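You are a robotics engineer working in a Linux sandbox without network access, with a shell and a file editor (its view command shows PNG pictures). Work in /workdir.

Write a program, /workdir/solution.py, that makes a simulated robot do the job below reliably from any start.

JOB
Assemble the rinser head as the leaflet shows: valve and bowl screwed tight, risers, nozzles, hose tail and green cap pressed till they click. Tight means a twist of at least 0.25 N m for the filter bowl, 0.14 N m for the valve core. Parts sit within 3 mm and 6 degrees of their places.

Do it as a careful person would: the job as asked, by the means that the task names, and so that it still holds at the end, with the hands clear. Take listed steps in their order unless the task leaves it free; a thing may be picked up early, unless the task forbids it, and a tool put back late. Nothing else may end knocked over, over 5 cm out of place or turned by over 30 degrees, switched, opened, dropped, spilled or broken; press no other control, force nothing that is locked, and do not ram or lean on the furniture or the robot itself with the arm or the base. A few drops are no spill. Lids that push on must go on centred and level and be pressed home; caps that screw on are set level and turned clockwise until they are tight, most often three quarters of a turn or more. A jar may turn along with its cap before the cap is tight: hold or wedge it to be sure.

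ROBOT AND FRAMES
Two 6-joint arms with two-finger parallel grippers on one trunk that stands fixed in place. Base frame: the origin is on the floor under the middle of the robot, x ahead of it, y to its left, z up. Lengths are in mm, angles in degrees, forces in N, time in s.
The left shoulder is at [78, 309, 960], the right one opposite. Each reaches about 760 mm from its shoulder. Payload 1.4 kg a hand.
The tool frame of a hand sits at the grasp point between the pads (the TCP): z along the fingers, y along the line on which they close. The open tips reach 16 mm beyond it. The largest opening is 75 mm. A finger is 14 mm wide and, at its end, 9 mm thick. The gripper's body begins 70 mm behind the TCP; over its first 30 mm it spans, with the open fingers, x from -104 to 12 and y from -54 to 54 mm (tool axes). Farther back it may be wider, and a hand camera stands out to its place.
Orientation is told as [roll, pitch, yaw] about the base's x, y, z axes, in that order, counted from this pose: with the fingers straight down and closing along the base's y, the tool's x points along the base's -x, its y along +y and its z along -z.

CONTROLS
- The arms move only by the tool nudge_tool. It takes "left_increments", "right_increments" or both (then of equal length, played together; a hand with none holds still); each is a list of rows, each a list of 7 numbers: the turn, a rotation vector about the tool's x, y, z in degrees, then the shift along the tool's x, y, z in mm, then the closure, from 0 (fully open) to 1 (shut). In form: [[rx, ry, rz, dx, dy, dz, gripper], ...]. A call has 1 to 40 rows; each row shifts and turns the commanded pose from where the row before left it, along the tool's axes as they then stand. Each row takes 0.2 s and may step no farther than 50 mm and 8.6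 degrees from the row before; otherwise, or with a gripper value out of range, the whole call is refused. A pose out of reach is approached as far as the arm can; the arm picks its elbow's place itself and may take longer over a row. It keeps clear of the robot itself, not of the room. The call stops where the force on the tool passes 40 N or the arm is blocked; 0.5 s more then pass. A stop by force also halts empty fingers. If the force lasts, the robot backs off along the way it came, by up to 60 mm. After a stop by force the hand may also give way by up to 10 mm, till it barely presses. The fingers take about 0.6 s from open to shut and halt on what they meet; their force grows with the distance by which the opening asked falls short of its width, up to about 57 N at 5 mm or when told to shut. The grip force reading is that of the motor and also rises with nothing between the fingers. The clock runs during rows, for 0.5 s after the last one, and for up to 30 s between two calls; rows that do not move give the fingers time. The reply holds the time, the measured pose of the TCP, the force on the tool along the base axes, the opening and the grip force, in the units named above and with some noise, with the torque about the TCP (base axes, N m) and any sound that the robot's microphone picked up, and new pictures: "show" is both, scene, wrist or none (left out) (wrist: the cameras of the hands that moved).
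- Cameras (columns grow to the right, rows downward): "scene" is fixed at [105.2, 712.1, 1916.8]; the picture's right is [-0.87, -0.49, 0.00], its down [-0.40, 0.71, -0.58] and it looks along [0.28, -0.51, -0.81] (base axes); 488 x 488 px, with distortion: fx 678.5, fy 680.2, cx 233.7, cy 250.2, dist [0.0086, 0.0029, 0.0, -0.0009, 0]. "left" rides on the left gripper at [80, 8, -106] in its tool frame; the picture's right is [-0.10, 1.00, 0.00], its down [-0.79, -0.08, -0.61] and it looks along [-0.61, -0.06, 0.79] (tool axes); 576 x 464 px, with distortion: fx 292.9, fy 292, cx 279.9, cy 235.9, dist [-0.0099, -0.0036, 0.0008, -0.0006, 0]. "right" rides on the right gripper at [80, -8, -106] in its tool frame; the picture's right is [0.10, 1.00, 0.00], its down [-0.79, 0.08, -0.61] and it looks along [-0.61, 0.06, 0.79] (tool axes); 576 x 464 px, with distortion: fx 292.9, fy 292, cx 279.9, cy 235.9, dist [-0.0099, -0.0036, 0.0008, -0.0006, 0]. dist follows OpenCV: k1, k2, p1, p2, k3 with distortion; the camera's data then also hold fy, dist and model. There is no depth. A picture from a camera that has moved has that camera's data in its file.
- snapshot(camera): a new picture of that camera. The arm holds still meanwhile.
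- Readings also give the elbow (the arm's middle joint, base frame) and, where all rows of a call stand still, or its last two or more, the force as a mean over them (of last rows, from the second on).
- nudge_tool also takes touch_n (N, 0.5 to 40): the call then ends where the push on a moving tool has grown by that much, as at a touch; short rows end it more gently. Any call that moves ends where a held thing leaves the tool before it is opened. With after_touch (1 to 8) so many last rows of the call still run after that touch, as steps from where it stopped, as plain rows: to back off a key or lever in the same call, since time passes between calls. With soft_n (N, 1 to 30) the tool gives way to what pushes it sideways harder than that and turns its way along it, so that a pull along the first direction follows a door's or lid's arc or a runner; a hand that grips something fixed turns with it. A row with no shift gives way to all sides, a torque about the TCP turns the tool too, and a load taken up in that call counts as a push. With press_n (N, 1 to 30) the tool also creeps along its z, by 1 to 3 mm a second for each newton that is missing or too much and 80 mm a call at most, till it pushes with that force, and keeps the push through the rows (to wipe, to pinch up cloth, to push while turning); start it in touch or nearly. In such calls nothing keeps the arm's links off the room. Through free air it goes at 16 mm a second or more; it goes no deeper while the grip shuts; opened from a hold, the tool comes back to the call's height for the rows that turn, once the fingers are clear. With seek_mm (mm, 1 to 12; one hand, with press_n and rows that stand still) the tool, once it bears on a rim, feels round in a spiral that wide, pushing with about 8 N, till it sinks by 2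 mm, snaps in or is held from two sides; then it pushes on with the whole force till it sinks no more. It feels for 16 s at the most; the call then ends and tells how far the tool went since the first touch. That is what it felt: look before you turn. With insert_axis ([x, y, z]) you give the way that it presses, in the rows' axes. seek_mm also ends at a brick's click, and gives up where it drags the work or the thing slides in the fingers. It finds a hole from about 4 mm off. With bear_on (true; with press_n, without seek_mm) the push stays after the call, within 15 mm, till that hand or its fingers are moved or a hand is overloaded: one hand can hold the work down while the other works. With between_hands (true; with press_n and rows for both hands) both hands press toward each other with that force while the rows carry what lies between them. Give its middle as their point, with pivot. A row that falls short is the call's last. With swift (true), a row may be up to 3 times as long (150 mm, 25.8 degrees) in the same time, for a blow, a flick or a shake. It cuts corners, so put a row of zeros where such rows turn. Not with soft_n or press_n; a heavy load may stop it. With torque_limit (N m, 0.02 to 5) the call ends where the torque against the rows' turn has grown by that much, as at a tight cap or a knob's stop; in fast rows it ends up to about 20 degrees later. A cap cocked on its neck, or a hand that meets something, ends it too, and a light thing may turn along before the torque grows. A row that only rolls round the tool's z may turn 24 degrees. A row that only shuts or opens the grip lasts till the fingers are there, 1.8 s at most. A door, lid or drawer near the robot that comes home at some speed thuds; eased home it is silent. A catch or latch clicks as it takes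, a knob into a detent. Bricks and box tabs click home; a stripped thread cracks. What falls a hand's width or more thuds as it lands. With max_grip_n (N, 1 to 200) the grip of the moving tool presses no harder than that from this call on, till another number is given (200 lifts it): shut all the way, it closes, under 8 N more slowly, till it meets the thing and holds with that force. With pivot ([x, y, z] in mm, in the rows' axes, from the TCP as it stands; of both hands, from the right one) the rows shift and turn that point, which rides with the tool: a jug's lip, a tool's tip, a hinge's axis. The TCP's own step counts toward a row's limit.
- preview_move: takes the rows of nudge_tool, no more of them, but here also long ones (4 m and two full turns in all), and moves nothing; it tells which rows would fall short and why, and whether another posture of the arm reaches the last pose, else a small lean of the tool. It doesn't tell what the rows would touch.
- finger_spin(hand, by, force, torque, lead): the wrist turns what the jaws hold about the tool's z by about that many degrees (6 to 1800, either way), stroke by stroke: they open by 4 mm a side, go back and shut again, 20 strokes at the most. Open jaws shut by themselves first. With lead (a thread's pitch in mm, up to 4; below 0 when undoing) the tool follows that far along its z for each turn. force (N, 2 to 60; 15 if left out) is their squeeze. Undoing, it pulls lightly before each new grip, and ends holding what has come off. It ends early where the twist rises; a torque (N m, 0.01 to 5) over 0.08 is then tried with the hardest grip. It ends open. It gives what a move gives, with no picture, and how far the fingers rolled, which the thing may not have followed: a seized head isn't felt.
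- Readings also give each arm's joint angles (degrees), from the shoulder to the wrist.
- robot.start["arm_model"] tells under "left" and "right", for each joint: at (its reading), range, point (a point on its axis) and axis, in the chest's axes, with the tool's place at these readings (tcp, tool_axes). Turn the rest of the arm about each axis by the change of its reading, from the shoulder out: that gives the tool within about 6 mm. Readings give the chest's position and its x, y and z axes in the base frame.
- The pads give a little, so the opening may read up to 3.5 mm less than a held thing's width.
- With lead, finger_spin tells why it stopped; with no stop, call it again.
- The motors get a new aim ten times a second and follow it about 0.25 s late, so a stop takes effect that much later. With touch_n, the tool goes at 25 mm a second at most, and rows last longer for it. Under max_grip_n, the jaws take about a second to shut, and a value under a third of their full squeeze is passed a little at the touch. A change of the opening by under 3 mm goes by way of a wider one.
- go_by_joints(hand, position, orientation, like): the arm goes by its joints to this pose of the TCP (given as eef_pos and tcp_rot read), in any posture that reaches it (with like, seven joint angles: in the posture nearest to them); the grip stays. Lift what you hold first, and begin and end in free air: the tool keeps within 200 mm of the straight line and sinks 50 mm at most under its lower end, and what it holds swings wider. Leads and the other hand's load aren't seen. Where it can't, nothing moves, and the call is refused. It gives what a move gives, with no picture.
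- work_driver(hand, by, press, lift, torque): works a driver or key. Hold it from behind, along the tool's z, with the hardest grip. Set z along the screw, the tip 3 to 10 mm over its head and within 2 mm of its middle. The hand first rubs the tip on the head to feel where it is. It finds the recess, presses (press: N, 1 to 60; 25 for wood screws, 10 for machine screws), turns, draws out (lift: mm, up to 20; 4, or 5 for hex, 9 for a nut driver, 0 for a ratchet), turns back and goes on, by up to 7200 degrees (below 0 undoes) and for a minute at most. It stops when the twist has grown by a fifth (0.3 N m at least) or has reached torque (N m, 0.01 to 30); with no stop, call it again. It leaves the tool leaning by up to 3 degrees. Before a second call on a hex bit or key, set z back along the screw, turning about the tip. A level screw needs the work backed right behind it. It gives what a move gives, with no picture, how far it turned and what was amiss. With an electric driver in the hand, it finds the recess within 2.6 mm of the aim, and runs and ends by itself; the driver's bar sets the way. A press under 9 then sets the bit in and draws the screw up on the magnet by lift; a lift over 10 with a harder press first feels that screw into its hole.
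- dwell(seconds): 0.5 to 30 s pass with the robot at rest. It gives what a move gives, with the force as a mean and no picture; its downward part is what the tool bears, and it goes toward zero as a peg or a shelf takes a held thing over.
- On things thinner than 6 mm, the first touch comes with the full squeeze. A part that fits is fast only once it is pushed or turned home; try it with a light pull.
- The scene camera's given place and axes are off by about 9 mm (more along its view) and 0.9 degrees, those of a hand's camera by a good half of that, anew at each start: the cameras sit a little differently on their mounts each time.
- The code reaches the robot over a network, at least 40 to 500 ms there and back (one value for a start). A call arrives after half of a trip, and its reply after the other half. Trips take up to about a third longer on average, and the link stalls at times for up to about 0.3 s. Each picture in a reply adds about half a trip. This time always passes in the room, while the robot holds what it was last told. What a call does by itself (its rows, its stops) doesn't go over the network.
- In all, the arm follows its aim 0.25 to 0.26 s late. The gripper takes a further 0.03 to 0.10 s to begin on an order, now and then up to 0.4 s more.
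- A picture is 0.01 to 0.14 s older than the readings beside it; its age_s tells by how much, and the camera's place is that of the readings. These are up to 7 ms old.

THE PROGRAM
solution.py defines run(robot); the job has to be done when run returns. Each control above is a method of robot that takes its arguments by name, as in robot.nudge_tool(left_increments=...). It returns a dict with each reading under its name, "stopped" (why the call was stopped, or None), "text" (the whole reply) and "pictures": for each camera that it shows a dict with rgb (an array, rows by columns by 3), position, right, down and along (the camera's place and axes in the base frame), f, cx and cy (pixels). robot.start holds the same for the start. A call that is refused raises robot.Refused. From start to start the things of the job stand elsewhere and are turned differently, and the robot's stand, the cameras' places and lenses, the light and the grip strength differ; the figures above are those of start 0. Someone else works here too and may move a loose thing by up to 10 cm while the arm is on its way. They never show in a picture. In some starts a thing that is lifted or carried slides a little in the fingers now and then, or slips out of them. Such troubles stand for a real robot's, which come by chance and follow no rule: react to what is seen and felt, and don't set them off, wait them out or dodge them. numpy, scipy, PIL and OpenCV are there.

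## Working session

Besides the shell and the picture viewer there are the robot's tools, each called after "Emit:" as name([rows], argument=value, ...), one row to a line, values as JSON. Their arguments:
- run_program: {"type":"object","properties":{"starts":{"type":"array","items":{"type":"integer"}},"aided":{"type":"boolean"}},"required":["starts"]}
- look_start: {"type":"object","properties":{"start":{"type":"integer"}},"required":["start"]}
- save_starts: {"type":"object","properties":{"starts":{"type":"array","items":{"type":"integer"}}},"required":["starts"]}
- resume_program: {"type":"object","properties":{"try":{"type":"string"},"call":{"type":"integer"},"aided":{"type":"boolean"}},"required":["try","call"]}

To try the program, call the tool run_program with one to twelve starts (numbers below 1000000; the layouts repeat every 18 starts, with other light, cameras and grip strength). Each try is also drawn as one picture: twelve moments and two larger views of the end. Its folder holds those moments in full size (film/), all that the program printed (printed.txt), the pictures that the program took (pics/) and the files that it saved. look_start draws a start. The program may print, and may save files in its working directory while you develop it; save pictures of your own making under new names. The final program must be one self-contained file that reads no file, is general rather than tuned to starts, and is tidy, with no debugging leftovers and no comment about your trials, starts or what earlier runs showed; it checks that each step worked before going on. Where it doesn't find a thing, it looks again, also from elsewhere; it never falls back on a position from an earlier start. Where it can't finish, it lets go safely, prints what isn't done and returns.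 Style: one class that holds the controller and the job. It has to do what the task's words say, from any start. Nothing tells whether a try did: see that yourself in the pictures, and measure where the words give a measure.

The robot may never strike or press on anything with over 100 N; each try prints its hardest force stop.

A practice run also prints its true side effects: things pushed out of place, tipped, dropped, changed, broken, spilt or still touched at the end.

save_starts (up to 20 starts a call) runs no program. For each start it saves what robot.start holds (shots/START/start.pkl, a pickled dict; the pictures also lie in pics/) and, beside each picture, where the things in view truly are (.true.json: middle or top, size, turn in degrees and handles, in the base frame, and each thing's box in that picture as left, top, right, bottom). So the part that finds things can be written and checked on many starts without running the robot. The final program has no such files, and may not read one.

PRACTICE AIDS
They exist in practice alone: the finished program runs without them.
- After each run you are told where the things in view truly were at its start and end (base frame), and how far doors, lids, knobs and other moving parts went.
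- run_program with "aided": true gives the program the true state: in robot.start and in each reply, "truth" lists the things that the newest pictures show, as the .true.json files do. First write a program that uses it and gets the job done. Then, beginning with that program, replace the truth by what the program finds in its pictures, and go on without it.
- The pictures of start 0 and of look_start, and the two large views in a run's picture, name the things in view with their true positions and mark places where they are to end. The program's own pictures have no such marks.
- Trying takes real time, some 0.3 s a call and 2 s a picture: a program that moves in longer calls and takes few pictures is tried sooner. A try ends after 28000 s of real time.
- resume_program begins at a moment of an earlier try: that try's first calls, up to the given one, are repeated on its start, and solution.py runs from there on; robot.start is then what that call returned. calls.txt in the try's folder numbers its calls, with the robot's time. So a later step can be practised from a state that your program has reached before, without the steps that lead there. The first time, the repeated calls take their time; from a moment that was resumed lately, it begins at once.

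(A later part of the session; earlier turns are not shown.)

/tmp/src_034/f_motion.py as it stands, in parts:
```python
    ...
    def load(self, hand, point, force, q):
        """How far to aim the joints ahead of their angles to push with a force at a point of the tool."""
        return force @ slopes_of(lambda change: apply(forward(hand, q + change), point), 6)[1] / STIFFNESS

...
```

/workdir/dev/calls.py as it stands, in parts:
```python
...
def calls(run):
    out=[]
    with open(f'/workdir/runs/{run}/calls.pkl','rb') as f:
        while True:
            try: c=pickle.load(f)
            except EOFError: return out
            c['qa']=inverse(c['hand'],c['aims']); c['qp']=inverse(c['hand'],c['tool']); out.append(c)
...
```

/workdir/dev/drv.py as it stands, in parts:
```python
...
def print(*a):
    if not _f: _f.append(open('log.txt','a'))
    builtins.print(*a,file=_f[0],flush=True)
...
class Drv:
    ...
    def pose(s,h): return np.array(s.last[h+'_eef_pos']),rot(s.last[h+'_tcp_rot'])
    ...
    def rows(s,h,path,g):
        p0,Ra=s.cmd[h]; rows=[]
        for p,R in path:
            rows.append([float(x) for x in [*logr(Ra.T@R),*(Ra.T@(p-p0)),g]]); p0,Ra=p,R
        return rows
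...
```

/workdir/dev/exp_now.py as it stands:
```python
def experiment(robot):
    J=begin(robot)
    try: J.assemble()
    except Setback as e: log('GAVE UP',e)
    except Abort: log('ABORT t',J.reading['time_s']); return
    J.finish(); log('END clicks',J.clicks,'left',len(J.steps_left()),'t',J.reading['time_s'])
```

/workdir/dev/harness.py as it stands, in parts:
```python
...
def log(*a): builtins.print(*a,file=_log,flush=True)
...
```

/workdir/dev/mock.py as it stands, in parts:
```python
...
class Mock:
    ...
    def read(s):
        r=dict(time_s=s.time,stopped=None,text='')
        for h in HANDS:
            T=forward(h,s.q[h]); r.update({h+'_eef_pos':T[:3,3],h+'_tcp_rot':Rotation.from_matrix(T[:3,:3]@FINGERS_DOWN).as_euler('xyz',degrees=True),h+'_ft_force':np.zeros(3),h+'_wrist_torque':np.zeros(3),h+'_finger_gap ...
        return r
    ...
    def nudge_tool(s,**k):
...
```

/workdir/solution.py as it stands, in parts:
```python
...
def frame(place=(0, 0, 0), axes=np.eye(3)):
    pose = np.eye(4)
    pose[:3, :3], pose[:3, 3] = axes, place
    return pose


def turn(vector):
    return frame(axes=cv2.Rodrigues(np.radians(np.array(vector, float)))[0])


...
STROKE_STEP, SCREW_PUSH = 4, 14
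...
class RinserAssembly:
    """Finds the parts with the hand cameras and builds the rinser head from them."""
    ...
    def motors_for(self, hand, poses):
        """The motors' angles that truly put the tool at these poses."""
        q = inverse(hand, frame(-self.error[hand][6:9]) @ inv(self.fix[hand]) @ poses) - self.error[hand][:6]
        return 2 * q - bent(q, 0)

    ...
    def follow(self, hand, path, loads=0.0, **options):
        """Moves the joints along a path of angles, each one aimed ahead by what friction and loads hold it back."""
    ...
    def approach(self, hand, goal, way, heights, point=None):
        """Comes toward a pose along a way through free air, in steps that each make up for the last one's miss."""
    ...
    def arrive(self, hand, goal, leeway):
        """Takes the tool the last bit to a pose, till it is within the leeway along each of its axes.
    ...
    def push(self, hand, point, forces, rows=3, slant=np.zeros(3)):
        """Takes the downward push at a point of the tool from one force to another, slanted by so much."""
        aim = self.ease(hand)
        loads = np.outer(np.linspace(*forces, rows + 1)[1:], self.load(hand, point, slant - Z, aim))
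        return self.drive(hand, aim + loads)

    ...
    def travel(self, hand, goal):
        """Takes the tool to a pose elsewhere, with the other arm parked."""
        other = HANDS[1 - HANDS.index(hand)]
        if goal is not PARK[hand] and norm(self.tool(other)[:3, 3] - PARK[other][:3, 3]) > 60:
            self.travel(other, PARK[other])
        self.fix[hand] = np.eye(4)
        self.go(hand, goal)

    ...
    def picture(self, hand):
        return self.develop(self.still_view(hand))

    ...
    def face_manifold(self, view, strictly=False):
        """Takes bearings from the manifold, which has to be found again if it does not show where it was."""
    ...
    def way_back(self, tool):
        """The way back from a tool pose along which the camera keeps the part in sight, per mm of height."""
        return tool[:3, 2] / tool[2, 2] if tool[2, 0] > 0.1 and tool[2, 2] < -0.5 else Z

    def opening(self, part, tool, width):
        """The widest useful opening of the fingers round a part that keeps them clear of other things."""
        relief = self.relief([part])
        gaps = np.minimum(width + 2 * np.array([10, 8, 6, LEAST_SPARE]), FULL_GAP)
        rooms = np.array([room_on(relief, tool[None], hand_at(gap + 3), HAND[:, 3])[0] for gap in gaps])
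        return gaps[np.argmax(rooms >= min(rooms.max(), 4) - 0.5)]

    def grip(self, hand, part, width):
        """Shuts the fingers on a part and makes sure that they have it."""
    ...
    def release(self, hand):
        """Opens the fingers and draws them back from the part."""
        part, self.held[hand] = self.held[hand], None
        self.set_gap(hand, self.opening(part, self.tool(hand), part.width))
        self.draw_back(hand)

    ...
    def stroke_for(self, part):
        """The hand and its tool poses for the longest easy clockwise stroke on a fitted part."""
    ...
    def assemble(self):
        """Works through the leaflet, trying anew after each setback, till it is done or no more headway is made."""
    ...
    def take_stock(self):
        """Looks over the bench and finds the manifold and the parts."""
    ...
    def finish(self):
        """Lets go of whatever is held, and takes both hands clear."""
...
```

```bash
cd /workdir; awk '$2>2135 && $2<2166' runs/035_start64/calls.txt; echo; awk '$2>1500 && $2<1528' runs/034_start49/calls.txt; python3 - <<'EOF'
import pickle
c = pickle.load(open('/workdir/runs/033_start30/calls.pkl','rb'))
print(type(c), len(c)); 
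x = c[-20]
print(type(x), [type(y) for y in x] if isinstance(x,(list,tuple)) else x.keys())
print(str(x)[:2500])
EOF
cat shots/0/pics/000_scene.true.json | head -c 700
```

```text
1178 2135.6 s nudge_tool
1179 2136.9 s nudge_tool
1180 2144.9 s nudge_tool
1181 2145.8 s go_by_joints
1182 2146.9 s nudge_tool
1183 2148.1 s nudge_tool
1184 2149.3 s nudge_tool
1185 2150.8 s nudge_tool
1186 2151.9 s nudge_tool
1187 2153.0 s nudge_tool
1188 2154.1 s nudge_tool
1189 2155.2 s nudge_tool
1190 2156.6 s nudge_tool
1191 2158.5 s nudge_tool
1192 2159.4 s nudge_tool
1193 2164.9 s nudge_tool
1194 2165.8 s go_by_joints

797 1500.5 s nudge_tool
798 1502.2 s nudge_tool
799 1503.8 s nudge_tool
800 1505.3 s nudge_tool
801 1507.0 s nudge_tool
802 1508.6 s nudge_tool
803 1510.2 s nudge_tool
804 1511.8 s nudge_tool
805 1513.0 s nudge_tool
806 1514.2 s nudge_tool
807 1515.4 s nudge_tool
808 1516.6 s nudge_tool
809 1518.0 s nudge_tool
810 1520.3 s nudge_tool
811 1521.4 s nudge_tool
812 1527.1 s nudge_tool
<class 'dict'> 15
{"time_s": 0.0, "things": [{"name": "rinser manifold", "centre": [489.0, -247.0, 760.0], "size": [240.0, 150.0, 40.0], "yaw": 141.0, "tilt": 0, "foot_top_z": [740.0, 780.0], "box": [246, 123, 350, 222]}, {"name": "bowl seal", "centre": [490.0, 140.0, 759.0], "size": [48.0, 48.0, 4.0], "yaw": -90.0, "tilt": 0, "foot_top_z": [757.0, 761.0], "box": [196, 287, 220, 309]}, {"name": "filter cartridge", "centre": [517.0, 373.0, 770.0], "size": [30.0, 30.0, 60.0], "yaw": 96.0, "tilt": 0, "foot_top_z": [740.0, 800.0], "box": [122, 393, 138, 400]}, {"name": "spray bar", "centre": [560.0, 182.0, 762.0], "size": [196.0, 26.0, 26.0], "yaw": -90.0, "tilt": 0, "foot_top_z": [749.0, 775.0], "box": [132, 256Traceback (most recent call last):
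  File "<stdin>", line 4, in <module>
KeyError: -20
```

```bash
cd /workdir; cp solution.py /tmp/solution_final_035.py; cat > dev/twist_test.py <<'EOF'
import numpy as np
from scipy.spatial.transform import Rotation
DOWN = np.diag([-1.0, 1.0, -1.0])


def run(robot):
    r = robot.start
    hand = max(("left", "right"), key=lambda h: r[h + "_finger_force"])
    name = "filter bowl" if r[hand + "_finger_gap"] > 35 else "valve core"
    print(hand, name, r[hand + "_finger_gap"], r[hand + "_finger_force"], r[hand + "_tcp_rot"])

    def truth():
        t = robot.snapshot(camera=hand)["truth"]
        t = t["things"] if isinstance(t, dict) else t
        return {x["name"]: x for x in t}

    def tell(label):
        t = truth()
        a, m = t.get(name, {}), t.get("rinser manifold", {})
        print(label, "part yaw", a.get("yaw"), "manifold yaw", m.get("yaw"), "part at", a.get("centre"))
        return t

    t = tell("as the program left it:")
    print([(k, v["tilt"]) for k, v in t.items()])
    centre = np.array(t[name]["centre"])
    limits = (0.15, 0.25, 0.3, 0.35, 0.4, 0.5, 0.6) if name == "filter bowl" else (0.08, 0.14, 0.18, 0.22, 0.26, 0.3, 0.4)
    for limit in limits:
        R = Rotation.from_euler("xyz", r[hand + "_tcp_rot"], degrees=True).as_matrix() @ DOWN
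        z = R[:, 2]
        tcp = np.array(r[hand + "_eef_pos"])
        reach = np.clip((centre - tcp)[:2] @ z[:2] / max(z[:2] @ z[:2], 0.05), 0, 12)
        row = [*(R.T @ np.array([0, 0, -0.5])), 0, 0, 0, 1]
        r = robot.nudge_tool(**{hand + "_increments": [[float(v) for v in row]] * 40}, torque_limit=limit, pivot=[0, 0, float(reach)])
        R2 = Rotation.from_euler("xyz", r[hand + "_tcp_rot"], degrees=True).as_matrix() @ DOWN
        print("limit", limit, "stopped:", r["stopped"], "| hand turned %.1f" % Rotation.from_matrix(R2 @ R.T).as_rotvec(degrees=True)[2],
              "| twist read", r[hand + "_wrist_torque"][2], "| heard:", "crack" in r["text"])
        tell("   then:")
        back = [*(R2.T @ np.array([0, 0, 0.5])), 0, 0, 0, 1]
        for _ in range(12):
            if r[hand + "_wrist_torque"][2] < 0.04:
                break
            r = robot.nudge_tool(**{hand + "_increments": [[float(v) for v in back]] * 2}, pivot=[0, 0, float(reach)])
        print("   eased to", r[hand + "_wrist_torque"][2])
EOF
cp dev/twist_test.py solution.py; python3 -c "import ast;ast.parse(open('solution.py').read())"
```

```text
(no output)
```

Emit:
resume_program(try="035_start64", call=1189, aided=true)

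```text
start 64: the program ran to its end; ended at 2223 s after 20 calls; force stops 0; side effects: none; picture: runs/036_start64/film.png
truly, at the start (base frame, mm): rinser manifold middle [522.0, -254.0, 760.0], turned 55.0 degrees; bowl seal middle [490.0, 90.0, 759.0], turned -90.0 degrees; filter cartridge middle [468.0, 290.0, 755.0], turned -177.0 degrees; spray bar middle [588.0, 252.0, 761.0], turned -93.0 degrees; filter bowl middle [643.0, -87.0, 764.0], turned 15.0 degrees; hose tail middle [446.0, 175.0, 772.0], turned 57.0 degrees; valve core middle [418.0, -75.0, 760.0], turned 52.0 degrees; valve cap middle [537.0, 249.0, 750.0], turned -90.0 degrees; riser pipe middle [632.0, 240.0, 770.0], turned 158.0 degrees; riser pipe middle [523.0, 326.0, 770.0], turned 119.0 degrees; spray nozzle middle [494.0, 181.0, 762.0], turned -169.0 degrees; spray nozzle middle [638.0, -28.0, 753.0], turned -106.0 degrees; spray nozzle middle [629.0, 12.0, 753.0], turned -11.0 degrees; spray nozzle middle [615.0, 113.0, 753.0], turned -136.0 degrees; rinser parts board middle [490.0, 90.0, 753.0], turned -90.0 degrees
truly, at the end (base frame, mm): rinser manifold middle [522.0, -254.0, 760.0], turned 55.0 degrees; bowl seal middle [589.0, -219.0, 766.0], turned 26.0 degrees; filter cartridge middle [589.0, -218.0, 794.0], turned 91.0 degrees; spray bar middle [484.0, -228.0, 813.0], turned -125.0 degrees; filter bowl middle [589.0, -218.0, 800.0], turned -47.0 degrees; hose tail middle [448.0, 171.0, 772.0], turned 58.0 degrees; valve core middle [399.0, -164.0, 753.0], turned -13.0 degrees; valve cap middle [537.0, 251.0, 750.0], turned -89.0 degrees; riser pipe middle [519.0, -178.0, 782.0], turned 7.0 degrees; riser pipe middle [449.0, -276.0, 782.0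], turned -33.0 degrees; spray nozzle middle [441.0, -289.0, 831.0], turned -161.0 degrees; spray nozzle middle [638.0, -28.0, 753.0], turned -106.0 degrees; spray nozzle middle [530.0, -170.0, 837.0], turned -66.0 degrees; spray nozzle middle [470.0, -248.0, 831.0], turned -126.0 degrees; leaflet middle [799.0, -35.0, 873.0], turned -90.0 degrees; rinser parts board middle [493.0, 87.0, 753.0], turned -89.0 degrees
right valve core 0.0 32.3 [-0.5, -16.8, 89.2]
as the program left it: part yaw -13.0 manifold yaw 55.0 part at [399.0, -164.0, 753.0]
[('rinser manifold', 0), ('bowl seal', 0), ('filter cartridge', 0), ('spray bar', 0), ('filter bowl', 0), ('hose tail', 0), ('valve core', 90), ('valve cap', 0), ('riser pipe', 0), ('spray nozzle', 0), ('leaflet', 0), ('rinser parts board', 0)]
limit 0.08 stopped: None | hand turned -19.2 | twist read 0.04 | heard: False
   then: part yaw -13.0 manifold yaw 55.0 part at [399.0, -164.0, 753.0]
   eased to -0.05
limit 0.14 stopped: None | hand turned -19.0 | twist read 0.05 | heard: False
   then: part yaw -13.0 manifold yaw 55.0 part at [399.0, -164.0, 753.0]
   eased to 0.03
limit 0.18 stopped: None | hand turned -19.3 | twist read 0.04 | heard: False
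   then: part yaw -13.0 manifold yaw 55.0 part at [399.0, -164.0, 753.0]
   eased to -0.03
limit 0.22 stopped: None | hand turned -19.6 | twist read 0.05 | heard: False
   then: part yaw -13.0 manifold yaw 55.0 part at [399.0, -164.0, 753.0]
   eased to 0.0
limit 0.26 stopped: None | hand turned -19.4 | twist read 0.02 | heard: False
   then: part yaw -13.0 manifold yaw 55.0 part at [399.0, -164.0, 753.0]
   eased to 0.02
limit 0.3 stopped: None | hand turned -19.8 | twist read 0.04 | heard: False
   then: part yaw -13.0 manifold yaw 55.0 part at [399.0, -164.0, 753.0]
   eased to -0.02
limit 0.4 stopped: None | hand turned -19.7 | twist read 0.03 | heard: False
   then: part yaw -13.0 manifold yaw 55.0 part at [399.0, -164.0, 753.0]
   eased to 0.03
```

```bash
cd /workdir; md5sum solution.py; cp /tmp/solution_final_035.py solution.py; md5sum solution.py runs/035_start71/solution.py runs/034_start48/solution.py; cat dev/stub.py; echo ------; cat dev/boot.py; echo ------; cat dev/exp.py
```

```text
d4a162141c2fee0ff42c1214971f2f85  solution.py
92952d19d5fae546fcc61f70f63497c1  solution.py
92952d19d5fae546fcc61f70f63497c1  runs/035_start71/solution.py
92952d19d5fae546fcc61f70f63497c1  runs/034_start48/solution.py
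exec(open('/workdir/dev/harness.py').read())
------
import sys,os; sys.path.insert(0,'/workdir/dev')
import pickle,time,glob
def assemble(): return ''.join(open(f).read() for f in sorted(glob.glob('/workdir/src/[a-z]_*.py')))
_src=assemble(); _fn=f'/tmp/rinser_{os.getpid()}.py'; open(_fn,'w').write(_src); exec(compile(_src,_fn,'exec'))
cv2.setNumThreads(1)
import vw
np.set_printoptions(precision=2,suppress=True,linewidth=200)
KIND={'rinser manifold':'manifold','bowl seal':'seal','filter cartridge':'cartridge','spray bar':'bar','filter bowl':'bowl','hose tail':'tail','valve core':'core','valve cap':'cap','riser pipe':'riser','spray nozzle':'nozzle','rinser parts board':'board'}
def runname(s): return f'00{6 if s<9 else 7}_start{s}'
def load(s):
    P=vw.pics(runname(s)); J=RinserAssembly(Record(start=P[0][3])); V=[]; T={}
    for i,c,p,r in P:
        if 'cmd' in r: J.aim={h:frame(*r['cmd'][h]) for h in HANDS}
        if c!='scene': J.reading=r; v=J.raw_view(c); v.tag=r.get('tag'); V.append(v)
        for t in r.get('truth',[]):
            if t['name'] in KIND and not any(k[0]==KIND[t['name']] and norm(np.subtract(k[1],t['centre']))<8 for k in T): T[KIND[t['name']],tuple(t['centre'])]=t
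    return J,V,[dict(t,kind=k[0]) for k,t in T.items()]
def overlay(v,things,z=2,box=None,gain=1,label=None):
    im=cv2.resize(np.clip(v.rgb*float(gain),0,255).astype(np.uint8),None,fx=z,fy=z,interpolation=cv2.INTER_CUBIC)
    for kind,pose in things:
        pts=outline(SHAPES[kind],(inv(pose)@v.eye)[:3,3])[0]
        for u in pixels_of(v,apply(pose,pts)):
            if np.abs(u).max()<2000: cv2.circle(im,tuple(np.round((u+.5)*z-.5).astype(int)),1 if z>1.5 else 0,(255,0,255),-1)
    if box is not None:
        c,w=box; u=np.round((pixels_of(v,c)+.5)*z).astype(int); im=cv2.getRectSubPix(im,(int(w*z),int(w*z)),(float(u[0]),float(u[1])))
    im=np.ascontiguousarray(im[::-1,::-1])
    if label is not None: cv2.putText(im,str(label),(3,12),0,0.45,(80,255,80),1)
    return im
def pmap(f,items):
    import multiprocessing as mp
    with mp.get_context('fork').Pool(2) as p: return p.map(f,items,1)
def upright(t): return planar(*t['centre'][:2],t['foot_top_z'][0],t['yaw'])
def tcache(s): return pickle.load(open(f'/workdir/cache/t{s}.pkl','rb'))
PAINT=dict(cloth=(60,45,60),wood=(150,120,80),grey=(110,120,130),blue=(40,100,255),brass=(255,120,0),steel=(255,0,255),black=(0,0,0),white=(255,255,255),yellow=(255,255,0),red=(255,0,0),glass=(0,200,200),green=(0,220,0),brown=(70,30,0),navy=(0,0,120))
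def painted(v): return np.clip(np.tensordot(v.colours/255,np.array([PAINT[n] for n in COLOUR],float),(0,0))*(.4+.6*v.clear[...,None]),0,255).astype(np.uint8)[::-1,::-1]
def load_shot(f,colours=False):
    d,png,things,mount,cloth,truth=pickle.load(open(f,'rb')); v=Record(**d); v.rgb=cv2.imdecode(png,1); v.clear=clear_of_gripper(v,mount); v.mount=mount; v.truth=truth
    if colours: v.colours=colour_shares(v.rgb,cloth); v.bench=over_bench(v,None); v.edges=edge_field(v.rgb)
    return v,things
------
START=int(os.getcwd().split('start')[-1].split('_')[0])
MAXSB=14; TLIMIT=2900
class Abort(Exception): pass
def tru(J,kind,near):
    T=[t for t in J.robot.last.get('truth') or [] if KIND.get(t['name'])==kind]
    if not T: return None
    return min(T,key=lambda t:norm(near-np.array(t['centre'])))
def say(J,part,label,*more):
    t=tru(J,part.kind,middle_of(part)); M=tru(J,'manifold',np.zeros(3))
    if t is None: return log('  ##',label,part.kind,middle_of(part).round(1),*more)
    c=np.array(t['centre'])
    rel=(apply(inv(upright(M)),c)-Z*(DECK+HEIGHT[part.kind]/2)).round(1) if M and norm(c-M['centre'])<170 else ''
    log('  ##',label,part.kind,'err',(middle_of(part)-c).round(1),'tilt %.1f/%d'%(angle_between(part.pose[:3,2],Z),t['tilt']),'yaw',t['yaw'],rel,*more)
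class Dev(RinserAssembly):
    def play(s,hand,aims,**o):
        a=s.aim[hand]
        try: return super().play(hand,aims,**o)
        finally:
            fn=sys._getframe(1); chain=[]
            while fn and len(chain)<5: chain.append(fn.f_code.co_name); fn=fn.f_back
            with open('calls.pkl','ab') as f: pickle.dump(dict(n=s.robot.n,hand=hand,aims=np.array([a,*aims]),q=s.joints(hand),tool=s.tool_reading(hand),F=s.reading[hand+'_ft_force'],T=s.reading[hand+'_wrist_torque'],chain=chain,t=s.reading['time_s'],held=s.held[hand] and s.held[hand].kind,stop=s.reading['stopped'],post=np.array(s.posture[hand]),bias=np.array(s.bias[hand]),sense=np.array(s.sense[hand]),true=s.tool(hand)),f)
    def learn(s,hand,point,meant,share=.8):
        try: return super().learn(hand,point,meant,share)
        except Setback: log('  MISS',meant-apply(s.tool(hand),point),'q',s.joints(hand),'post',s.posture[hand],'F',s.reading[hand+'_ft_force']); raise
    def picture(s,hand):
        s._v=super().picture(hand); return s._v
    def take_bearings(s,view,kinds=LANDMARKS):
        a=s.tool(view.hand)[:3,3]; ok=super().take_bearings(view,kinds); log('  bearings',ok,(s.tool(view.hand)[:3,3]-a).round(1))
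        if not ok and len(kinds)==1: save_view(s,view,[('manifold',s.landmarks['manifold'].pose)],'nobear')
        return ok
    def track(s,part,view):
        a=middle_of(part); c=super().track(part,view); say(s,part,'track',(middle_of(part)-a).round(1),'same' if c is not None else 'LOST' if part.lost else 'OTHER')
        save_view(s,view,[(part.kind,part.pose)],'look '+part.kind); return c
    def see_in_hand(s,view):
        p=s.held[view.hand]; b=p.in_hand; f=super().see_in_hand(view); d=untwist(p.in_hand@inv(b))
        p.kind=='nozzle' and s.robot.verbose and log('tipz',(inv(p.in_hand)@[0,0,14.5,1])[:3].round(1)); say(s,p,'held','d',d[[0,1,2,4]].round(1),'q %.2f s %.2f'%(f.quality,f.score)); save_view(s,view,[(p.kind,p.pose)],'held '+p.kind); return f
    def see_seat(s,view,step):
        P=super().see_seat(view,step); M=s.landmarks['manifold'].pose
        if P is not M: log('  seat',(apply(inv(M)@P,step.place)-step.place).round(1))
        return P
    def see_fitted(s,part,view):
        r=super().see_fitted(part,view); say(s,part,'FITTED','rise',r and round(r,1),'clicks',s.clicks); save_view(s,view,[(part.kind,part.pose)],'fitted '+part.kind); return r
    def notice_gaps(s,view):
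        super().notice_gaps(view)
        for p in s.parts:
            if p.lost: say(s,p,'GAP')
    def next_move(s,step):
        m=super().next_move(step); d=lambda T:f"{np.degrees(np.arccos(-T[2,2]*.999999))*np.sign(T[2,0]):.0f}"
        log('MOVE',m.part.kind,m.hand,'final' if m.final else 'to %s'%m.place[:3,3].round(),d(m.pick),'>',d(m.place@m.grasp.pose),'cost %.0f'%m.cost,'t',s.reading['time_s']); return m
    def foot(s,hand,point=None,line=None):
        if point is None: point,line=s.held[hand].in_hand[:3,3],s._m
        return str((apply(s.tool(hand),point)-line).round(1)).replace('  ',' ').replace('[ ','[').replace(' ]',']')
    def dip(s,hand,goal,heights):
        super().dip(hand,goal,heights); s._d.append(s.foot(hand))
    def lower(s,hand,point,most):
        n=s.robot.n; a=apply(s.tool(hand),point); super().lower(hand,point,most); s._low=f'low {2*(s.robot.n-n)}:{s.foot(hand,point,a)}'
        if hasattr(s,'_d'): s._d.append(s._low)
    def try_seat(s,hand,step,goal,enough):
        s._d=[]; s._m=apply(goal,s.held[hand].in_hand[:3,3]); r=None
        try: r=super().try_seat(hand,step,goal,enough); return r
        finally: log('  TRY',step.kind,r,'n',sum(d[0]=='[' for d in s._d)-1,*s._d[-3 if 'press' not in s._d[-1] else -4:],'clicks',s.clicks); del s._d
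    def press(s,hand,point,line,brace,most,clicks):
        n=s.robot.n; super().press(hand,point,line,brace,most,clicks); t=f'press {3+2.5*(s.robot.n-n-1)} {s.foot(hand,point,line)}'
        s._d.append(t) if hasattr(s,'_d') else log('  ',s._low,t,'clicks',s.clicks,'/',clicks)
    def arrive(s,hand,goal,near):
        n=s.robot.n; r=super().arrive(hand,goal,near); log('  arrive',s.robot.n-n,s.foot(hand,np.zeros(3),goal[:3,3])); return r
    def poke(s,top,most,*a):
        log('POKE',min(s.fitted(),key=lambda p:norm(p.seat+Z*HEIGHT[p.kind]-top)).kind,top.round(),most); super().poke(top,most,*a)
    def flatten(s,seal,view):
        v=super().flatten(seal,view); say(s,seal,'FLAT'); save_view(s,v,[(seal.kind,seal.pose)],'flat'); return v
    def look_again(s,part):
        n=len(s.parts); log('LOOKFOR',part.kind,'again',middle_of(part).round()); super().look_again(part)
        say(s,s.parts[-1],'found','%.2f'%s.credit(s.parts[-1])) if len(s.parts)==n else log('  none')
    def stroke_for(s,part):
        r=super().stroke_for(part); log('STROKE',r[0],len(r[2])*STROKE_STEP,'lean',angle_between(-r[2][0][:3,2],Z).round(),r[1].pose[:3,3]); return r
    def stroke(s,hand,tools,strains):
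        n=s.robot.n; off=(s.tool(hand)-tools[0])[:3,3].round(1); r=super().stroke(hand,tools,strains); log('  stroke',s.held[hand].turned,'off',off,'calls',s.robot.n-n,np.round(strains,2),r); return r
    def go_on(s):
        if s.reading['time_s']>TLIMIT: raise Abort()
        n=len(s.steps_left())
        if n!=getattr(s,'_left',n) and not any(s.held.values()): s._left=n; mark(s,f'step {12-n}')
        s._left=n
        try: return super().go_on()
        except Setback as e:
            log('SETBACK',e,'|',' '.join(f.name for f in traceback.extract_tb(e.__traceback__)[2:]),'t',s.reading['time_s']); s._sb=getattr(s,'_sb',0)+1
            if s._sb>=MAXSB: raise Abort()
            raise
    def look_over(s): log('LOOKOVER'); super().look_over()
    def inspect(s,part): log('INSPECT',part.kind); return super().inspect(part)
    def lookout(s,hand,part,tool):
        r=super().lookout(hand,part,tool); a=norm(untwist(inv(r)@tool)[3:])
        if a>1 or r[2,3]-tool[2,3]>70: log('  lookout',round(a),round(r[2,3]-tool[2,3]))
        return r
    def look_for(s,kind):
        log('LOOKFOR',kind,'all'); r=super().look_for(kind); r and say(s,s.parts[-1],'found'); return r
    def survey(s):
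        s._views=super().survey(); return s._views
    def __getstate__(s): return {}
def begin(robot):
    J=Dev(robot); robot.verbose=0
    if restore(J) is None:
        J.take_stock(); views=J.__dict__.pop('_views')
        log('FOUND',len(J.parts),[(p.kind,round(angle_between(p.pose[:3,2],Z))) for p in J.parts if p.pose[2,2]<.999])
        mark(J,'survey',views=views); del views
    else:
        for p in J.fitted(): p.step=next(t for t in LEAFLET if t.kind==p.kind and norm(t.place-p.step.place)<1e-6)
    return J
def mark(J,name,**extra):
    J.play('right',[J.aim['right']]); J.__dict__.pop('_v',0); checkpoint(J,name,**extra)
exec(open('/workdir/dev/exp_now.py').read())
```

```bash
cd /workdir; cat dev/harness.py | head -120; grep -n "LEAFLET" -A16 src/*.py | grep -v h_job | head -60
```

```text
exec(open('/workdir/dev/boot.py').read())
import builtins,traceback,copy
_log=open('log.txt','a')
def log(*a): builtins.print(*a,file=_log,flush=True)
STD=('eef_pos','tcp_rot','ft_force','mean force','wrist_torque','finger_gap','finger_force','joint angles','elbow','joints allow','chest ','time_s','stops so far')
class Proxy:
    def __init__(s,robot): s.r=robot; s.start=robot.start; s.Refused=robot.Refused; s.n=0; s.J=None; s.truth={}; s.note(robot.start); s.last=robot.start; s.verbose=1
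    def note(s,r):
        for t in r.get('truth') or []: pass
        if r.get('truth'): s.seen=r['truth']
    def __getattr__(s,name):
        f=getattr(s.r,name)
        def call(**k):
            r=f(**k); s.n+=1; s.note(r)
            h=k.get('hand') or ('left' if 'left_increments' in k else 'right')
            if name=='preview_move': log(f'[{s.n}] preview',r['text']); return r
            s.last=r; fn=sys._getframe(1); chain=[]
            while fn and len(chain)<4:
                if fn.f_code.co_name not in('play','follow','call','run','<module>'): chain.append(fn.f_code.co_name)
                fn=fn.f_back
            ex=[l for l in r['text'].split('\n') if l.strip() and not any(x in l[:25] for x in STD) and not l.startswith('truth')]
            opts={a:b for a,b in k.items() if not a.endswith('increments') and a not in('hand','show')}
            rows=len(k.get(h+'_increments',[]))
            if s.verbose or (r['stopped'] and 'torque' not in r['stopped']) or any('heard' in e for e in ex): log(f"[{s.n}] {r['time_s']} {'<'.join(chain[:2])} {h[0]}{rows} {opts or ''} F={r[h+'_ft_force']} g={r[h+'_finger_gap']}/{r[h+'_finger_force']}",*([e[:300] for e in ex] or [r['stopped'] or '']))
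            return r
        return call
def keyof(r): return np.r_[r['time_s'],r['left_eef_pos'],r['right_eef_pos']]
def slim(o,seen):
    "drops big arrays from views"
    if isinstance(o,Record) and hasattr(o,'rgb') and id(o) not in seen:
        seen[id(o)]=(o,{k:o.__dict__.pop(k) for k in('colours','bench','clear','edges') if k in o.__dict__})
def checkpoint(J,name,**extra):
    seen={}
    for v in [s.view for s in J.sightings]+list(extra.get('views',[]))+list(getattr(J,'views',[])): slim(v,seen)
    d={k:v for k,v in J.__dict__.items() if k not in('robot','reading')}
    f=f'/workdir/cache/ck/{os.path.basename(os.getcwd())}_{J.robot.n}_{os.getpid()}'
    pickle.dump((d,extra,J.robot.n),open(f+'.pkl','wb')); np.save(f+'.npy',keyof(J.reading))
    for o,kept in seen.values(): o.__dict__.update(kept)
    log(f'CHECKPOINT {name} call {J.robot.n}')
def restore(J):
    if J.reading['time_s']==0: return None
    fs=sorted(glob.glob('/workdir/cache/ck/*.npy'),key=lambda f:(norm(np.load(f)-keyof(J.reading)).round(1),-os.path.getmtime(f)))
    d,extra,n=pickle.load(open(fs[0][:-4]+'.pkl','rb')); log('RESTORED',fs[0],norm(np.load(fs[0])-keyof(J.reading)))
    J.__dict__.update(d); J.robot.n=n
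    for v in getattr(J,'views',[]): e=v.eye; J.develop(v); v.eye=e; v.bench=over_bench(v,J.inland)
    return extra
def truth_pose(t):
    k=KIND[t['name']]
    if t['tilt']<1: return upright(t)
    return frame(t['centre'])@turn(Z*t['yaw'])@turn(Y*t['tilt'])@shift(z=-HEIGHT[k]/2)
_shots=[0]
def save_view(J,v,things=(),label='',z=1.5,box=None):
    _shots[0]+=1; name=f'{J.robot.n:04d}_{label}'.replace(' ','_')
    os.makedirs('my',exist_ok=True)
    cv2.imwrite(f'my/{name}.jpg',overlay(v,things,z,box,1.2,name)[...,::-1])
    d={k:x for k,x in v.__dict__.items() if k not in('colours','bench','clear','rgb','edges')}
    pickle.dump((d,cv2.imencode('.png',v.rgb)[1],list(things),J.mount(v.hand),J.cloth[v.hand],J.robot.last.get('truth')),open(f'my/{name}.pkl','wb'))
exec(open('/workdir/dev/exp.py').read())
def run(robot):
    t0=time.process_time()
    try: experiment(Proxy(robot))
    except Exception: log(traceback.format_exc()); print('EXC')
    import resource; log('cpu',round(time.process_time()-t0),'rss',resource.getrusage(0).ru_maxrss//1024)
src/c_grasps.py:117:LEAFLET = (*(seat("riser", port, -12.6, 1.8, "click") for port in RISER_PORTS),
src/c_grasps.py-118-           seat("bar", (0, 46), 35.4, 47.4, "rest"),
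src/c_grasps.py-119-           *(seat("nozzle", (x, 46), 53.6, 61.4, "click") for x in sorted(BAR_HOLES, key=abs, reverse=True)),
src/c_grasps.py-120-           seat("seal", NECK, 0, 11, "rest", 5),
src/c_grasps.py-121-           seat("cartridge", NECK, -0.6, 14.4, "rest"),
src/c_grasps.py-122-           seat("bowl", NECK, 7.4, 11, "screw", twist_needed=0.25, turn=1090),
src/c_grasps.py-123-           seat("core", VALVE_BOSS, -4.6, 6.3, "screw", twist_needed=0.14, turn=1250),
src/c_grasps.py-124-           seat("cap", VALVE_BOSS, 21.9, 31.4, "click"),
src/c_grasps.py-125-           seat("tail", HOSE_PORT, -11.6, 1.8, "click"))
src/c_grasps.py-126-COVERS = {"bar": ("riser",), "bowl": ("seal", "cartridge")}  # what each of these hides once it is fitted
src/c_grasps.py-127-THREAD_DEPTH = 4.0  # about how far the screwed parts sink over their turn
src/c_grasps.py-128-STROKE_STEP, SCREW_PUSH = 4, 14
src/c_grasps.py-129-PATIENCE = 36  # moves and setbacks that one step may take
src/c_grasps.py-130-TIME_LIMIT = 4500  # s
src/c_grasps.py-131-STIFF_FITS = ("nozzle", "cap")  # these have to be pushed from their mouths on
src/c_grasps.py-132-POKE_GAP = {"riser": 8.0, "tail": 4.0}  # the fingertips press on a tube's wall, not into its bore
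src/c_grasps.py-133-
--
--
--
```

```bash
cd /workdir; export OMP_NUM_THREADS=1 OPENBLAS_NUM_THREADS=1; cp dev/exp_now.py dev/exp_now_before_twist.py; cat > dev/exp_now.py <<'EOF'
class Twist(RinserAssembly):
    def steps_left(s): return [t for t in super().steps_left() if t.kind in ('seal','cartridge','bowl','core')]
    def tell(s,news): log(f"{s.reading['time_s']:.0f} s: {news}")
    def twist_on(s,hand,part):
        t=super().twist_on(hand,part); s.__dict__.setdefault('_tw',[]).append((part.kind,part.turned,t)); return t
    def angle(s,hand,part):
        T=s.robot.snapshot(camera=hand).get('truth') or []
        y={KIND.get(t['name']):t['yaw'] for t in T}
        return (y[part.kind]-y['manifold']) if part.kind in y and 'manifold' in y else np.nan
    def tighten(s,part):
        super().tighten(part)
        free=[t for k,a,t in s._tw if k==part.kind and a<0.9*part.step.turn]
        log('FREE',part.kind,'median %.3f max %.3f'%(np.median(free),max(free)))
        try: s.probe(part)
        except Setback as e: log('PROBE FAILED',part.kind,e)
    def probe(s,part):
        hand,grasp,tools=s.stroke_for(part); way=s.way_back(tools[0])
        s.gap[hand]=s.opening(part,tools[0],grasp.width); s.goal[hand]=tools[0]
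        s.travel(hand,frame(way*55)@tools[0]); s.face_manifold(s.picture(hand))
        a0=s.angle(hand,part); moved=lambda:(a0-s.angle(hand,part)+180)%360-180
        s.approach(hand,tools[0],way,(30,20,10,4)); s.arrive(hand,tools[0],np.array([2.5,2.5,2.5])); s.grip(hand,part,grasp.width)
        log('PROBE',part.kind,'after the new grip it has turned on by',moved())
        foot=part.in_hand[:3,3]; c=part.pose[:3,3]
        path=s.motors_for(hand,np.array([frame(c)@turn(-Z*k)@frame(-c)@tools[0] for k in np.arange(0,30,1.0)]))
        loads=np.array([s.load(hand,foot,-SCREW_PUSH*Z,q) for q in path])
        s.follow(hand,path[[0,0]],np.outer((.5,1),loads[0])); rows=[]
        for k in range(1,len(path)):
            s.follow(hand,path[[k]],loads[[k]]); t=RinserAssembly.twist_on(s,hand,part); m=moved(); rows.append('%.2f:%.0f'%(t,m))
            if m>=4 or t>0.85: break
        log('PROBE',part.kind,'twist:turned-on',*rows)
        s.push(hand,foot,(SCREW_PUSH/2,0),2); s.release(hand)
def experiment(robot):
    robot.verbose=0; J=Twist(robot); J.take_stock()
    try: J.assemble()
    except Setback as e: log('STOP',e)
    J.finish()
EOF
python3 -c "import ast;ast.parse(open('dev/exp_now.py').read())"; cat src/[a-z]_*.py | md5sum; cp dev/stub.py solution.py
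```

```text
92952d19d5fae546fcc61f70f63497c1  -
```

Emit:
run_program(starts=[49,57,58,62,66,71], aided=true)

```text
start 49: the program ran to its end; ended at 1265 s after 691 calls; force stops 0; side effects: none; picture: runs/037_start49/film.png
truly, at the start (base frame, mm): rinser manifold middle [474.0, -157.0, 760.0], turned -11.0 degrees; bowl seal middle [490.0, 190.0, 759.0], turned -90.0 degrees; filter cartridge middle [643.0, -63.0, 770.0], turned 131.0 degrees; spray bar middle [560.0, 232.0, 762.0], turned -90.0 degrees; filter bowl middle [643.0, 200.0, 772.0], turned -130.0 degrees; hose tail middle [480.0, 396.0, 763.0], turned -7.0 degrees; valve core middle [613.0, 78.0, 760.0], turned 152.0 degrees; valve cap middle [430.0, -12.0, 750.0], turned -77.0 degrees; riser pipe middle [599.0, 1.0, 770.0], turned -22.0 degrees; riser pipe middle [495.0, -7.0, 770.0], turned 119.0 degrees; spray nozzle middle [535.0, 109.0, 762.0], turned 90.0 degrees; spray nozzle middle [473.0, 303.0, 762.0], turned -72.0 degrees; spray nozzle middle [554.0, 367.0, 753.0], turned -127.0 degrees; spray nozzle middle [610.0, 301.0, 753.0], turned -16.0 degrees; rinser parts board middle [490.0, 190.0, 753.0], turned -90.0 degrees
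truly, at the end (base frame, mm): rinser manifold middle [476.0, -157.0, 760.0], turned -11.0 degrees; bowl seal middle [535.0, -204.0, 766.0], turned 119.0 degrees; filter cartridge middle [536.0, -204.0, 794.0], turned -78.0 degrees; spray bar middle [558.0, 232.0, 762.0], turned -91.0 degrees; filter bowl middle [536.0, -204.0, 800.0], turned -133.0 degrees; hose tail middle [480.0, 396.0, 763.0], turned -7.0 degrees; valve core middle [448.0, -187.0, 776.0], turned 122.0 degrees; valve cap middle [430.0, -12.0, 750.0], turned -77.0 degrees; riser pipe middle [599.0, 1.0, 770.0], turned -22.0 degrees; riser pipe middle [495.0, -7.0, 770.0], turned 119.0 degrees; spray nozzle middle [531.0, 110.0, 762.0], turned 89.0 degrees; spray nozzle middle [472.0, 305.0, 762.0], turned -73.0 degrees; spray nozzle middle [554.0, 367.0, 753.0], turned -127.0 degrees; spray nozzle middle [610.0, 301.0, 753.0], turned -16.0 degrees; rinser parts board middle [487.0, 191.0, 753.0], turned -91.0 degrees

start 57: the program ran to its end; ended at 1159 s after 711 calls; force stops 0; side effects: none; picture: runs/037_start57/film.png
truly, at the start (base frame, mm): rinser manifold middle [432.0, -364.0, 760.0], turned -101.0 degrees; bowl seal middle [490.0, 90.0, 759.0], turned -90.0 degrees; filter cartridge middle [587.0, -228.0, 770.0], turned -119.0 degrees; spray bar middle [664.0, 156.0, 753.0], turned 88.0 degrees; filter bowl middle [564.0, 49.0, 781.0], turned -113.0 degrees; hose tail middle [607.0, -83.0, 763.0], turned -56.0 degrees; valve core middle [399.0, -79.0, 760.0], turned -143.0 degrees; valve cap middle [439.0, -152.0, 750.0], turned -104.0 degrees; riser pipe middle [496.0, 288.0, 770.0], turned 14.0 degrees; riser pipe middle [626.0, -30.0, 770.0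], turned 156.0 degrees; spray nozzle middle [415.0, 305.0, 753.0], turned -73.0 degrees; spray nozzle middle [475.0, -78.0, 753.0], turned -114.0 degrees; spray nozzle middle [407.0, 263.0, 753.0], turned 14.0 degrees; spray nozzle middle [533.0, 172.0, 762.0], turned -5.0 degrees; rinser parts board middle [490.0, 90.0, 753.0], turned -90.0 degrees
truly, at the end (base frame, mm): rinser manifold middle [430.0, -363.0, 760.0], turned -101.0 degrees; bowl seal middle [383.0, -422.0, 766.0], turned 102.0 degrees; filter cartridge middle [382.0, -423.0, 794.0], turned -31.0 degrees; spray bar middle [664.0, 156.0, 753.0], turned 88.0 degrees; filter bowl middle [382.0, -423.0, 800.0], turned -110.0 degrees; hose tail middle [607.0, -83.0, 763.0], turned -56.0 degrees; valve core middle [399.0, -335.0, 776.0], turned -60.0 degrees; valve cap middle [439.0, -152.0, 750.0], turned -104.0 degrees; riser pipe middle [496.0, 288.0, 770.0], turned 14.0 degrees; riser pipe middle [626.0, -30.0, 770.0], turned 156.0 degrees; spray nozzle middle [415.0, 305.0, 753.0], turned -73.0 degrees; spray nozzle middle [475.0, -78.0, 753.0], turned -114.0 degrees; spray nozzle middle [407.0, 263.0, 753.0], turned 14.0 degrees; spray nozzle middle [533.0, 172.0, 762.0], turned -5.0 degrees

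start 58: the program ran to its end; ended at 886 s after 573 calls; force stops 0; side effects: none; picture: runs/037_start58/film.png
truly, at the start (base frame, mm): rinser manifold middle [496.0, -275.0, 760.0], turned -92.0 degrees; bowl seal middle [490.0, 90.0, 759.0], turned -90.0 degrees; filter cartridge middle [469.0, -84.0, 770.0], turned -96.0 degrees; spray bar middle [560.0, 132.0, 762.0], turned -90.0 degrees; filter bowl middle [579.0, -20.0, 781.0], turned -145.0 degrees; hose tail middle [380.0, -210.0, 763.0], turned 102.0 degrees; valve core middle [609.0, -178.0, 760.0], turned 126.0 degrees; valve cap middle [507.0, -25.0, 759.0], turned 172.0 degrees; riser pipe middle [372.0, -41.0, 770.0], turned 176.0 degrees; riser pipe middle [471.0, 301.0, 770.0], turned 100.0 degrees; spray nozzle middle [522.0, 221.0, 762.0], turned 124.0 degrees; spray nozzle middle [605.0, 81.0, 753.0], turned 69.0 degrees; spray nozzle middle [444.0, -10.0, 762.0], turned -29.0 degrees; spray nozzle middle [473.0, 265.0, 753.0], turned -172.0 degrees; rinser parts board middle [490.0, 90.0, 753.0], turned -90.0 degrees
truly, at the end (base frame, mm): rinser manifold middle [497.0, -274.0, 760.0], turned -92.0 degrees; bowl seal middle [460.0, -340.0, 766.0], turned 89.0 degrees; filter cartridge middle [460.0, -341.0, 794.0], turned -88.0 degrees; spray bar middle [557.0, 133.0, 762.0], turned -89.0 degrees; filter bowl middle [460.0, -341.0, 800.0], turned 111.0 degrees; hose tail middle [380.0, -210.0, 763.0], turned 102.0 degrees; valve core middle [463.0, -251.0, 776.0], turned -134.0 degrees; valve cap middle [506.0, -25.0, 759.0], turned 173.0 degrees; riser pipe middle [372.0, -41.0, 770.0], turned 176.0 degrees; riser pipe middle [471.0, 301.0, 770.0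], turned 100.0 degrees; spray nozzle middle [517.0, 221.0, 762.0], turned 124.0 degrees; spray nozzle middle [605.0, 81.0, 753.0], turned 69.0 degrees; spray nozzle middle [443.0, -11.0, 762.0], turned -28.0 degrees; spray nozzle middle [473.0, 265.0, 753.0], turned -172.0 degrees

start 62: the program ran to its end; ended at 1115 s after 622 calls; force stops 0; side effects: none; picture: runs/037_start62/film.png
truly, at the start (base frame, mm): rinser manifold middle [548.0, -301.0, 760.0], turned -173.0 degrees; bowl seal middle [490.0, 40.0, 759.0], turned -90.0 degrees; filter cartridge middle [371.0, 228.0, 770.0], turned 127.0 degrees; spray bar middle [522.0, 211.0, 753.0], turned 0.0 degrees; filter bowl middle [470.0, -58.0, 781.0], turned -82.0 degrees; hose tail middle [373.0, -242.0, 763.0], turned 150.0 degrees; valve core middle [633.0, -72.0, 760.0], turned 133.0 degrees; valve cap middle [377.0, -183.0, 750.0], turned -161.0 degrees; riser pipe middle [623.0, 152.0, 770.0], turned -29.0 degrees; riser pipe middle [633.0, -21.0, 770.0], turned -54.0 degrees; spray nozzle middle [523.0, -28.0, 762.0], turned 74.0 degrees; spray nozzle middle [374.0, 6.0, 753.0], turned -51.0 degrees; spray nozzle middle [556.0, 143.0, 762.0], turned -122.0 degrees; spray nozzle middle [486.0, 146.0, 762.0], turned 154.0 degrees; rinser parts board middle [490.0, 40.0, 753.0], turned -90.0 degrees
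truly, at the end (base frame, mm): rinser manifold middle [547.0, -301.0, 760.0], turned -173.0 degrees; bowl seal middle [474.0, -275.0, 766.0], turned 119.0 degrees; filter cartridge middle [475.0, -275.0, 794.0], turned 67.0 degrees; spray bar middle [522.0, 211.0, 753.0], turned 0.0 degrees; filter bowl middle [475.0, -275.0, 800.0], turned 159.0 degrees; hose tail middle [373.0, -242.0, 763.0], turned 150.0 degrees; valve core middle [564.0, -264.0, 776.0], turned -7.0 degrees; valve cap middle [377.0, -183.0, 750.0], turned -161.0 degrees; riser pipe middle [623.0, 152.0, 770.0], turned -29.0 degrees; riser pipe middle [633.0, -21.0, 770.0], turned -54.0 degrees; spray nozzle middle [523.0, -28.0, 762.0], turned 74.0 degrees; spray nozzle middle [374.0, 6.0, 753.0], turned -51.0 degrees; spray nozzle middle [556.0, 143.0, 762.0], turned -122.0 degrees; spray nozzle middle [486.0, 146.0, 762.0], turned 154.0 degrees

start 66: the program ran to its end; ended at 1025 s after 637 calls; force stops 0; side effects: none; picture: runs/037_start66/film.png
truly, at the start (base frame, mm): rinser manifold middle [546.0, -124.0, 760.0], turned -180.0 degrees; bowl seal middle [477.0, 195.0, 759.0], turned -89.0 degrees; filter cartridge middle [480.0, 17.0, 770.0], turned -70.0 degrees; spray bar middle [631.0, 72.0, 753.0], turned -83.0 degrees; filter bowl middle [556.0, 182.0, 781.0], turned -174.0 degrees; hose tail middle [534.0, 397.0, 750.0], turned -6.0 degrees; valve core middle [448.0, 322.0, 769.0], turned -25.0 degrees; valve cap middle [463.0, 133.0, 759.0], turned 62.0 degrees; riser pipe middle [540.0, 9.0, 770.0], turned -175.0 degrees; riser pipe middle [508.0, 398.0, 770.0], turned 169.0 degrees; spray nozzle middle [525.0, 127.0, 762.0], turned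 -113.0 degrees; spray nozzle middle [364.0, 51.0, 753.0], turned 92.0 degrees; spray nozzle middle [505.0, 277.0, 762.0], turned 39.0 degrees; spray nozzle middle [458.0, 244.0, 760.0], turned 161.0 degrees; rinser parts board middle [477.0, 195.0, 753.0], turned -89.0 degrees
truly, at the end (base frame, mm): rinser manifold middle [544.0, -123.0, 760.0], turned -179.0 degrees; bowl seal middle [476.0, -88.0, 766.0], turned 174.0 degrees; filter cartridge middle [476.0, -88.0, 794.0], turned -126.0 degrees; spray bar middle [631.0, 72.0, 753.0], turned -83.0 degrees; filter bowl middle [476.0, -89.0, 800.0], turned -36.0 degrees; hose tail middle [534.0, 397.0, 750.0], turned -6.0 degrees; valve core middle [566.0, -87.0, 776.0], turned -13.0 degrees; valve cap middle [463.0, 133.0, 759.0], turned 62.0 degrees; riser pipe middle [540.0, 9.0, 770.0], turned -175.0 degrees; riser pipe middle [508.0, 398.0, 770.0], turned 169.0 degrees; spray nozzle middle [525.0, 127.0, 762.0], turned -113.0 degrees; spray nozzle middle [364.0, 51.0, 753.0], turned 92.0 degrees; spray nozzle middle [458.0, 244.0, 760.0], turned 161.0 degrees; rinser parts board middle [477.0, 195.0, 753.0], turned -89.0 degrees

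start 71: the program ran to its end; ended at 1057 s after 622 calls; force stops 0; side effects: none; picture: runs/037_start71/film.png
truly, at the start (base frame, mm): rinser manifold middle [523.0, -156.0, 760.0], turned -150.0 degrees; bowl seal middle [490.0, 190.0, 759.0], turned -90.0 degrees; filter cartridge middle [448.0, 394.0, 754.0], turned 177.0 degrees; spray bar middle [549.0, 279.0, 762.0], turned -87.0 degrees; filter bowl middle [632.0, 273.0, 772.0], turned 65.0 degrees; hose tail middle [374.0, 157.0, 763.0], turned -171.0 degrees; valve core middle [557.0, 100.0, 769.0], turned -125.0 degrees; valve cap middle [528.0, 11.0, 750.0], turned 56.0 degrees; riser pipe middle [445.0, 108.0, 779.0], turned 95.0 degrees; riser pipe middle [623.0, 23.0, 770.0], turned -87.0 degrees; spray nozzle middle [484.0, 408.0, 753.0], turned 2.0 degrees; spray nozzle middle [371.0, 81.0, 753.0], turned 25.0 degrees; spray nozzle middle [457.0, 239.0, 762.0], turned -86.0 degrees; spray nozzle middle [409.0, 28.0, 753.0], turned -74.0 degrees; rinser parts board middle [490.0, 190.0, 753.0], turned -90.0 degrees
truly, at the end (base frame, mm): rinser manifold middle [522.0, -156.0, 760.0], turned -151.0 degrees; bowl seal middle [445.0, -159.0, 766.0], turned -179.0 degrees; filter cartridge middle [445.0, -160.0, 794.0], turned -4.0 degrees; spray bar middle [549.0, 279.0, 762.0], turned -87.0 degrees; filter bowl middle [446.0, -159.0, 800.0], turned 50.0 degrees; hose tail middle [374.0, 157.0, 763.0], turned -171.0 degrees; valve core middle [524.0, -115.0, 776.0], turned 25.0 degrees; valve cap middle [528.0, 11.0, 750.0], turned 56.0 degrees; riser pipe middle [445.0, 108.0, 779.0], turned 95.0 degrees; riser pipe middle [623.0, 23.0, 770.0], turned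 -87.0 degrees; spray nozzle middle [484.0, 408.0, 753.0], turned 2.0 degrees; spray nozzle middle [371.0, 81.0, 753.0], turned 25.0 degrees; spray nozzle middle [457.0, 239.0, 762.0], turned -86.0 degrees; spray nozzle middle [409.0, 28.0, 753.0], turned -74.0 degrees; rinser parts board middle [490.0, 190.0, 753.0], turned -90.0 degrees
```

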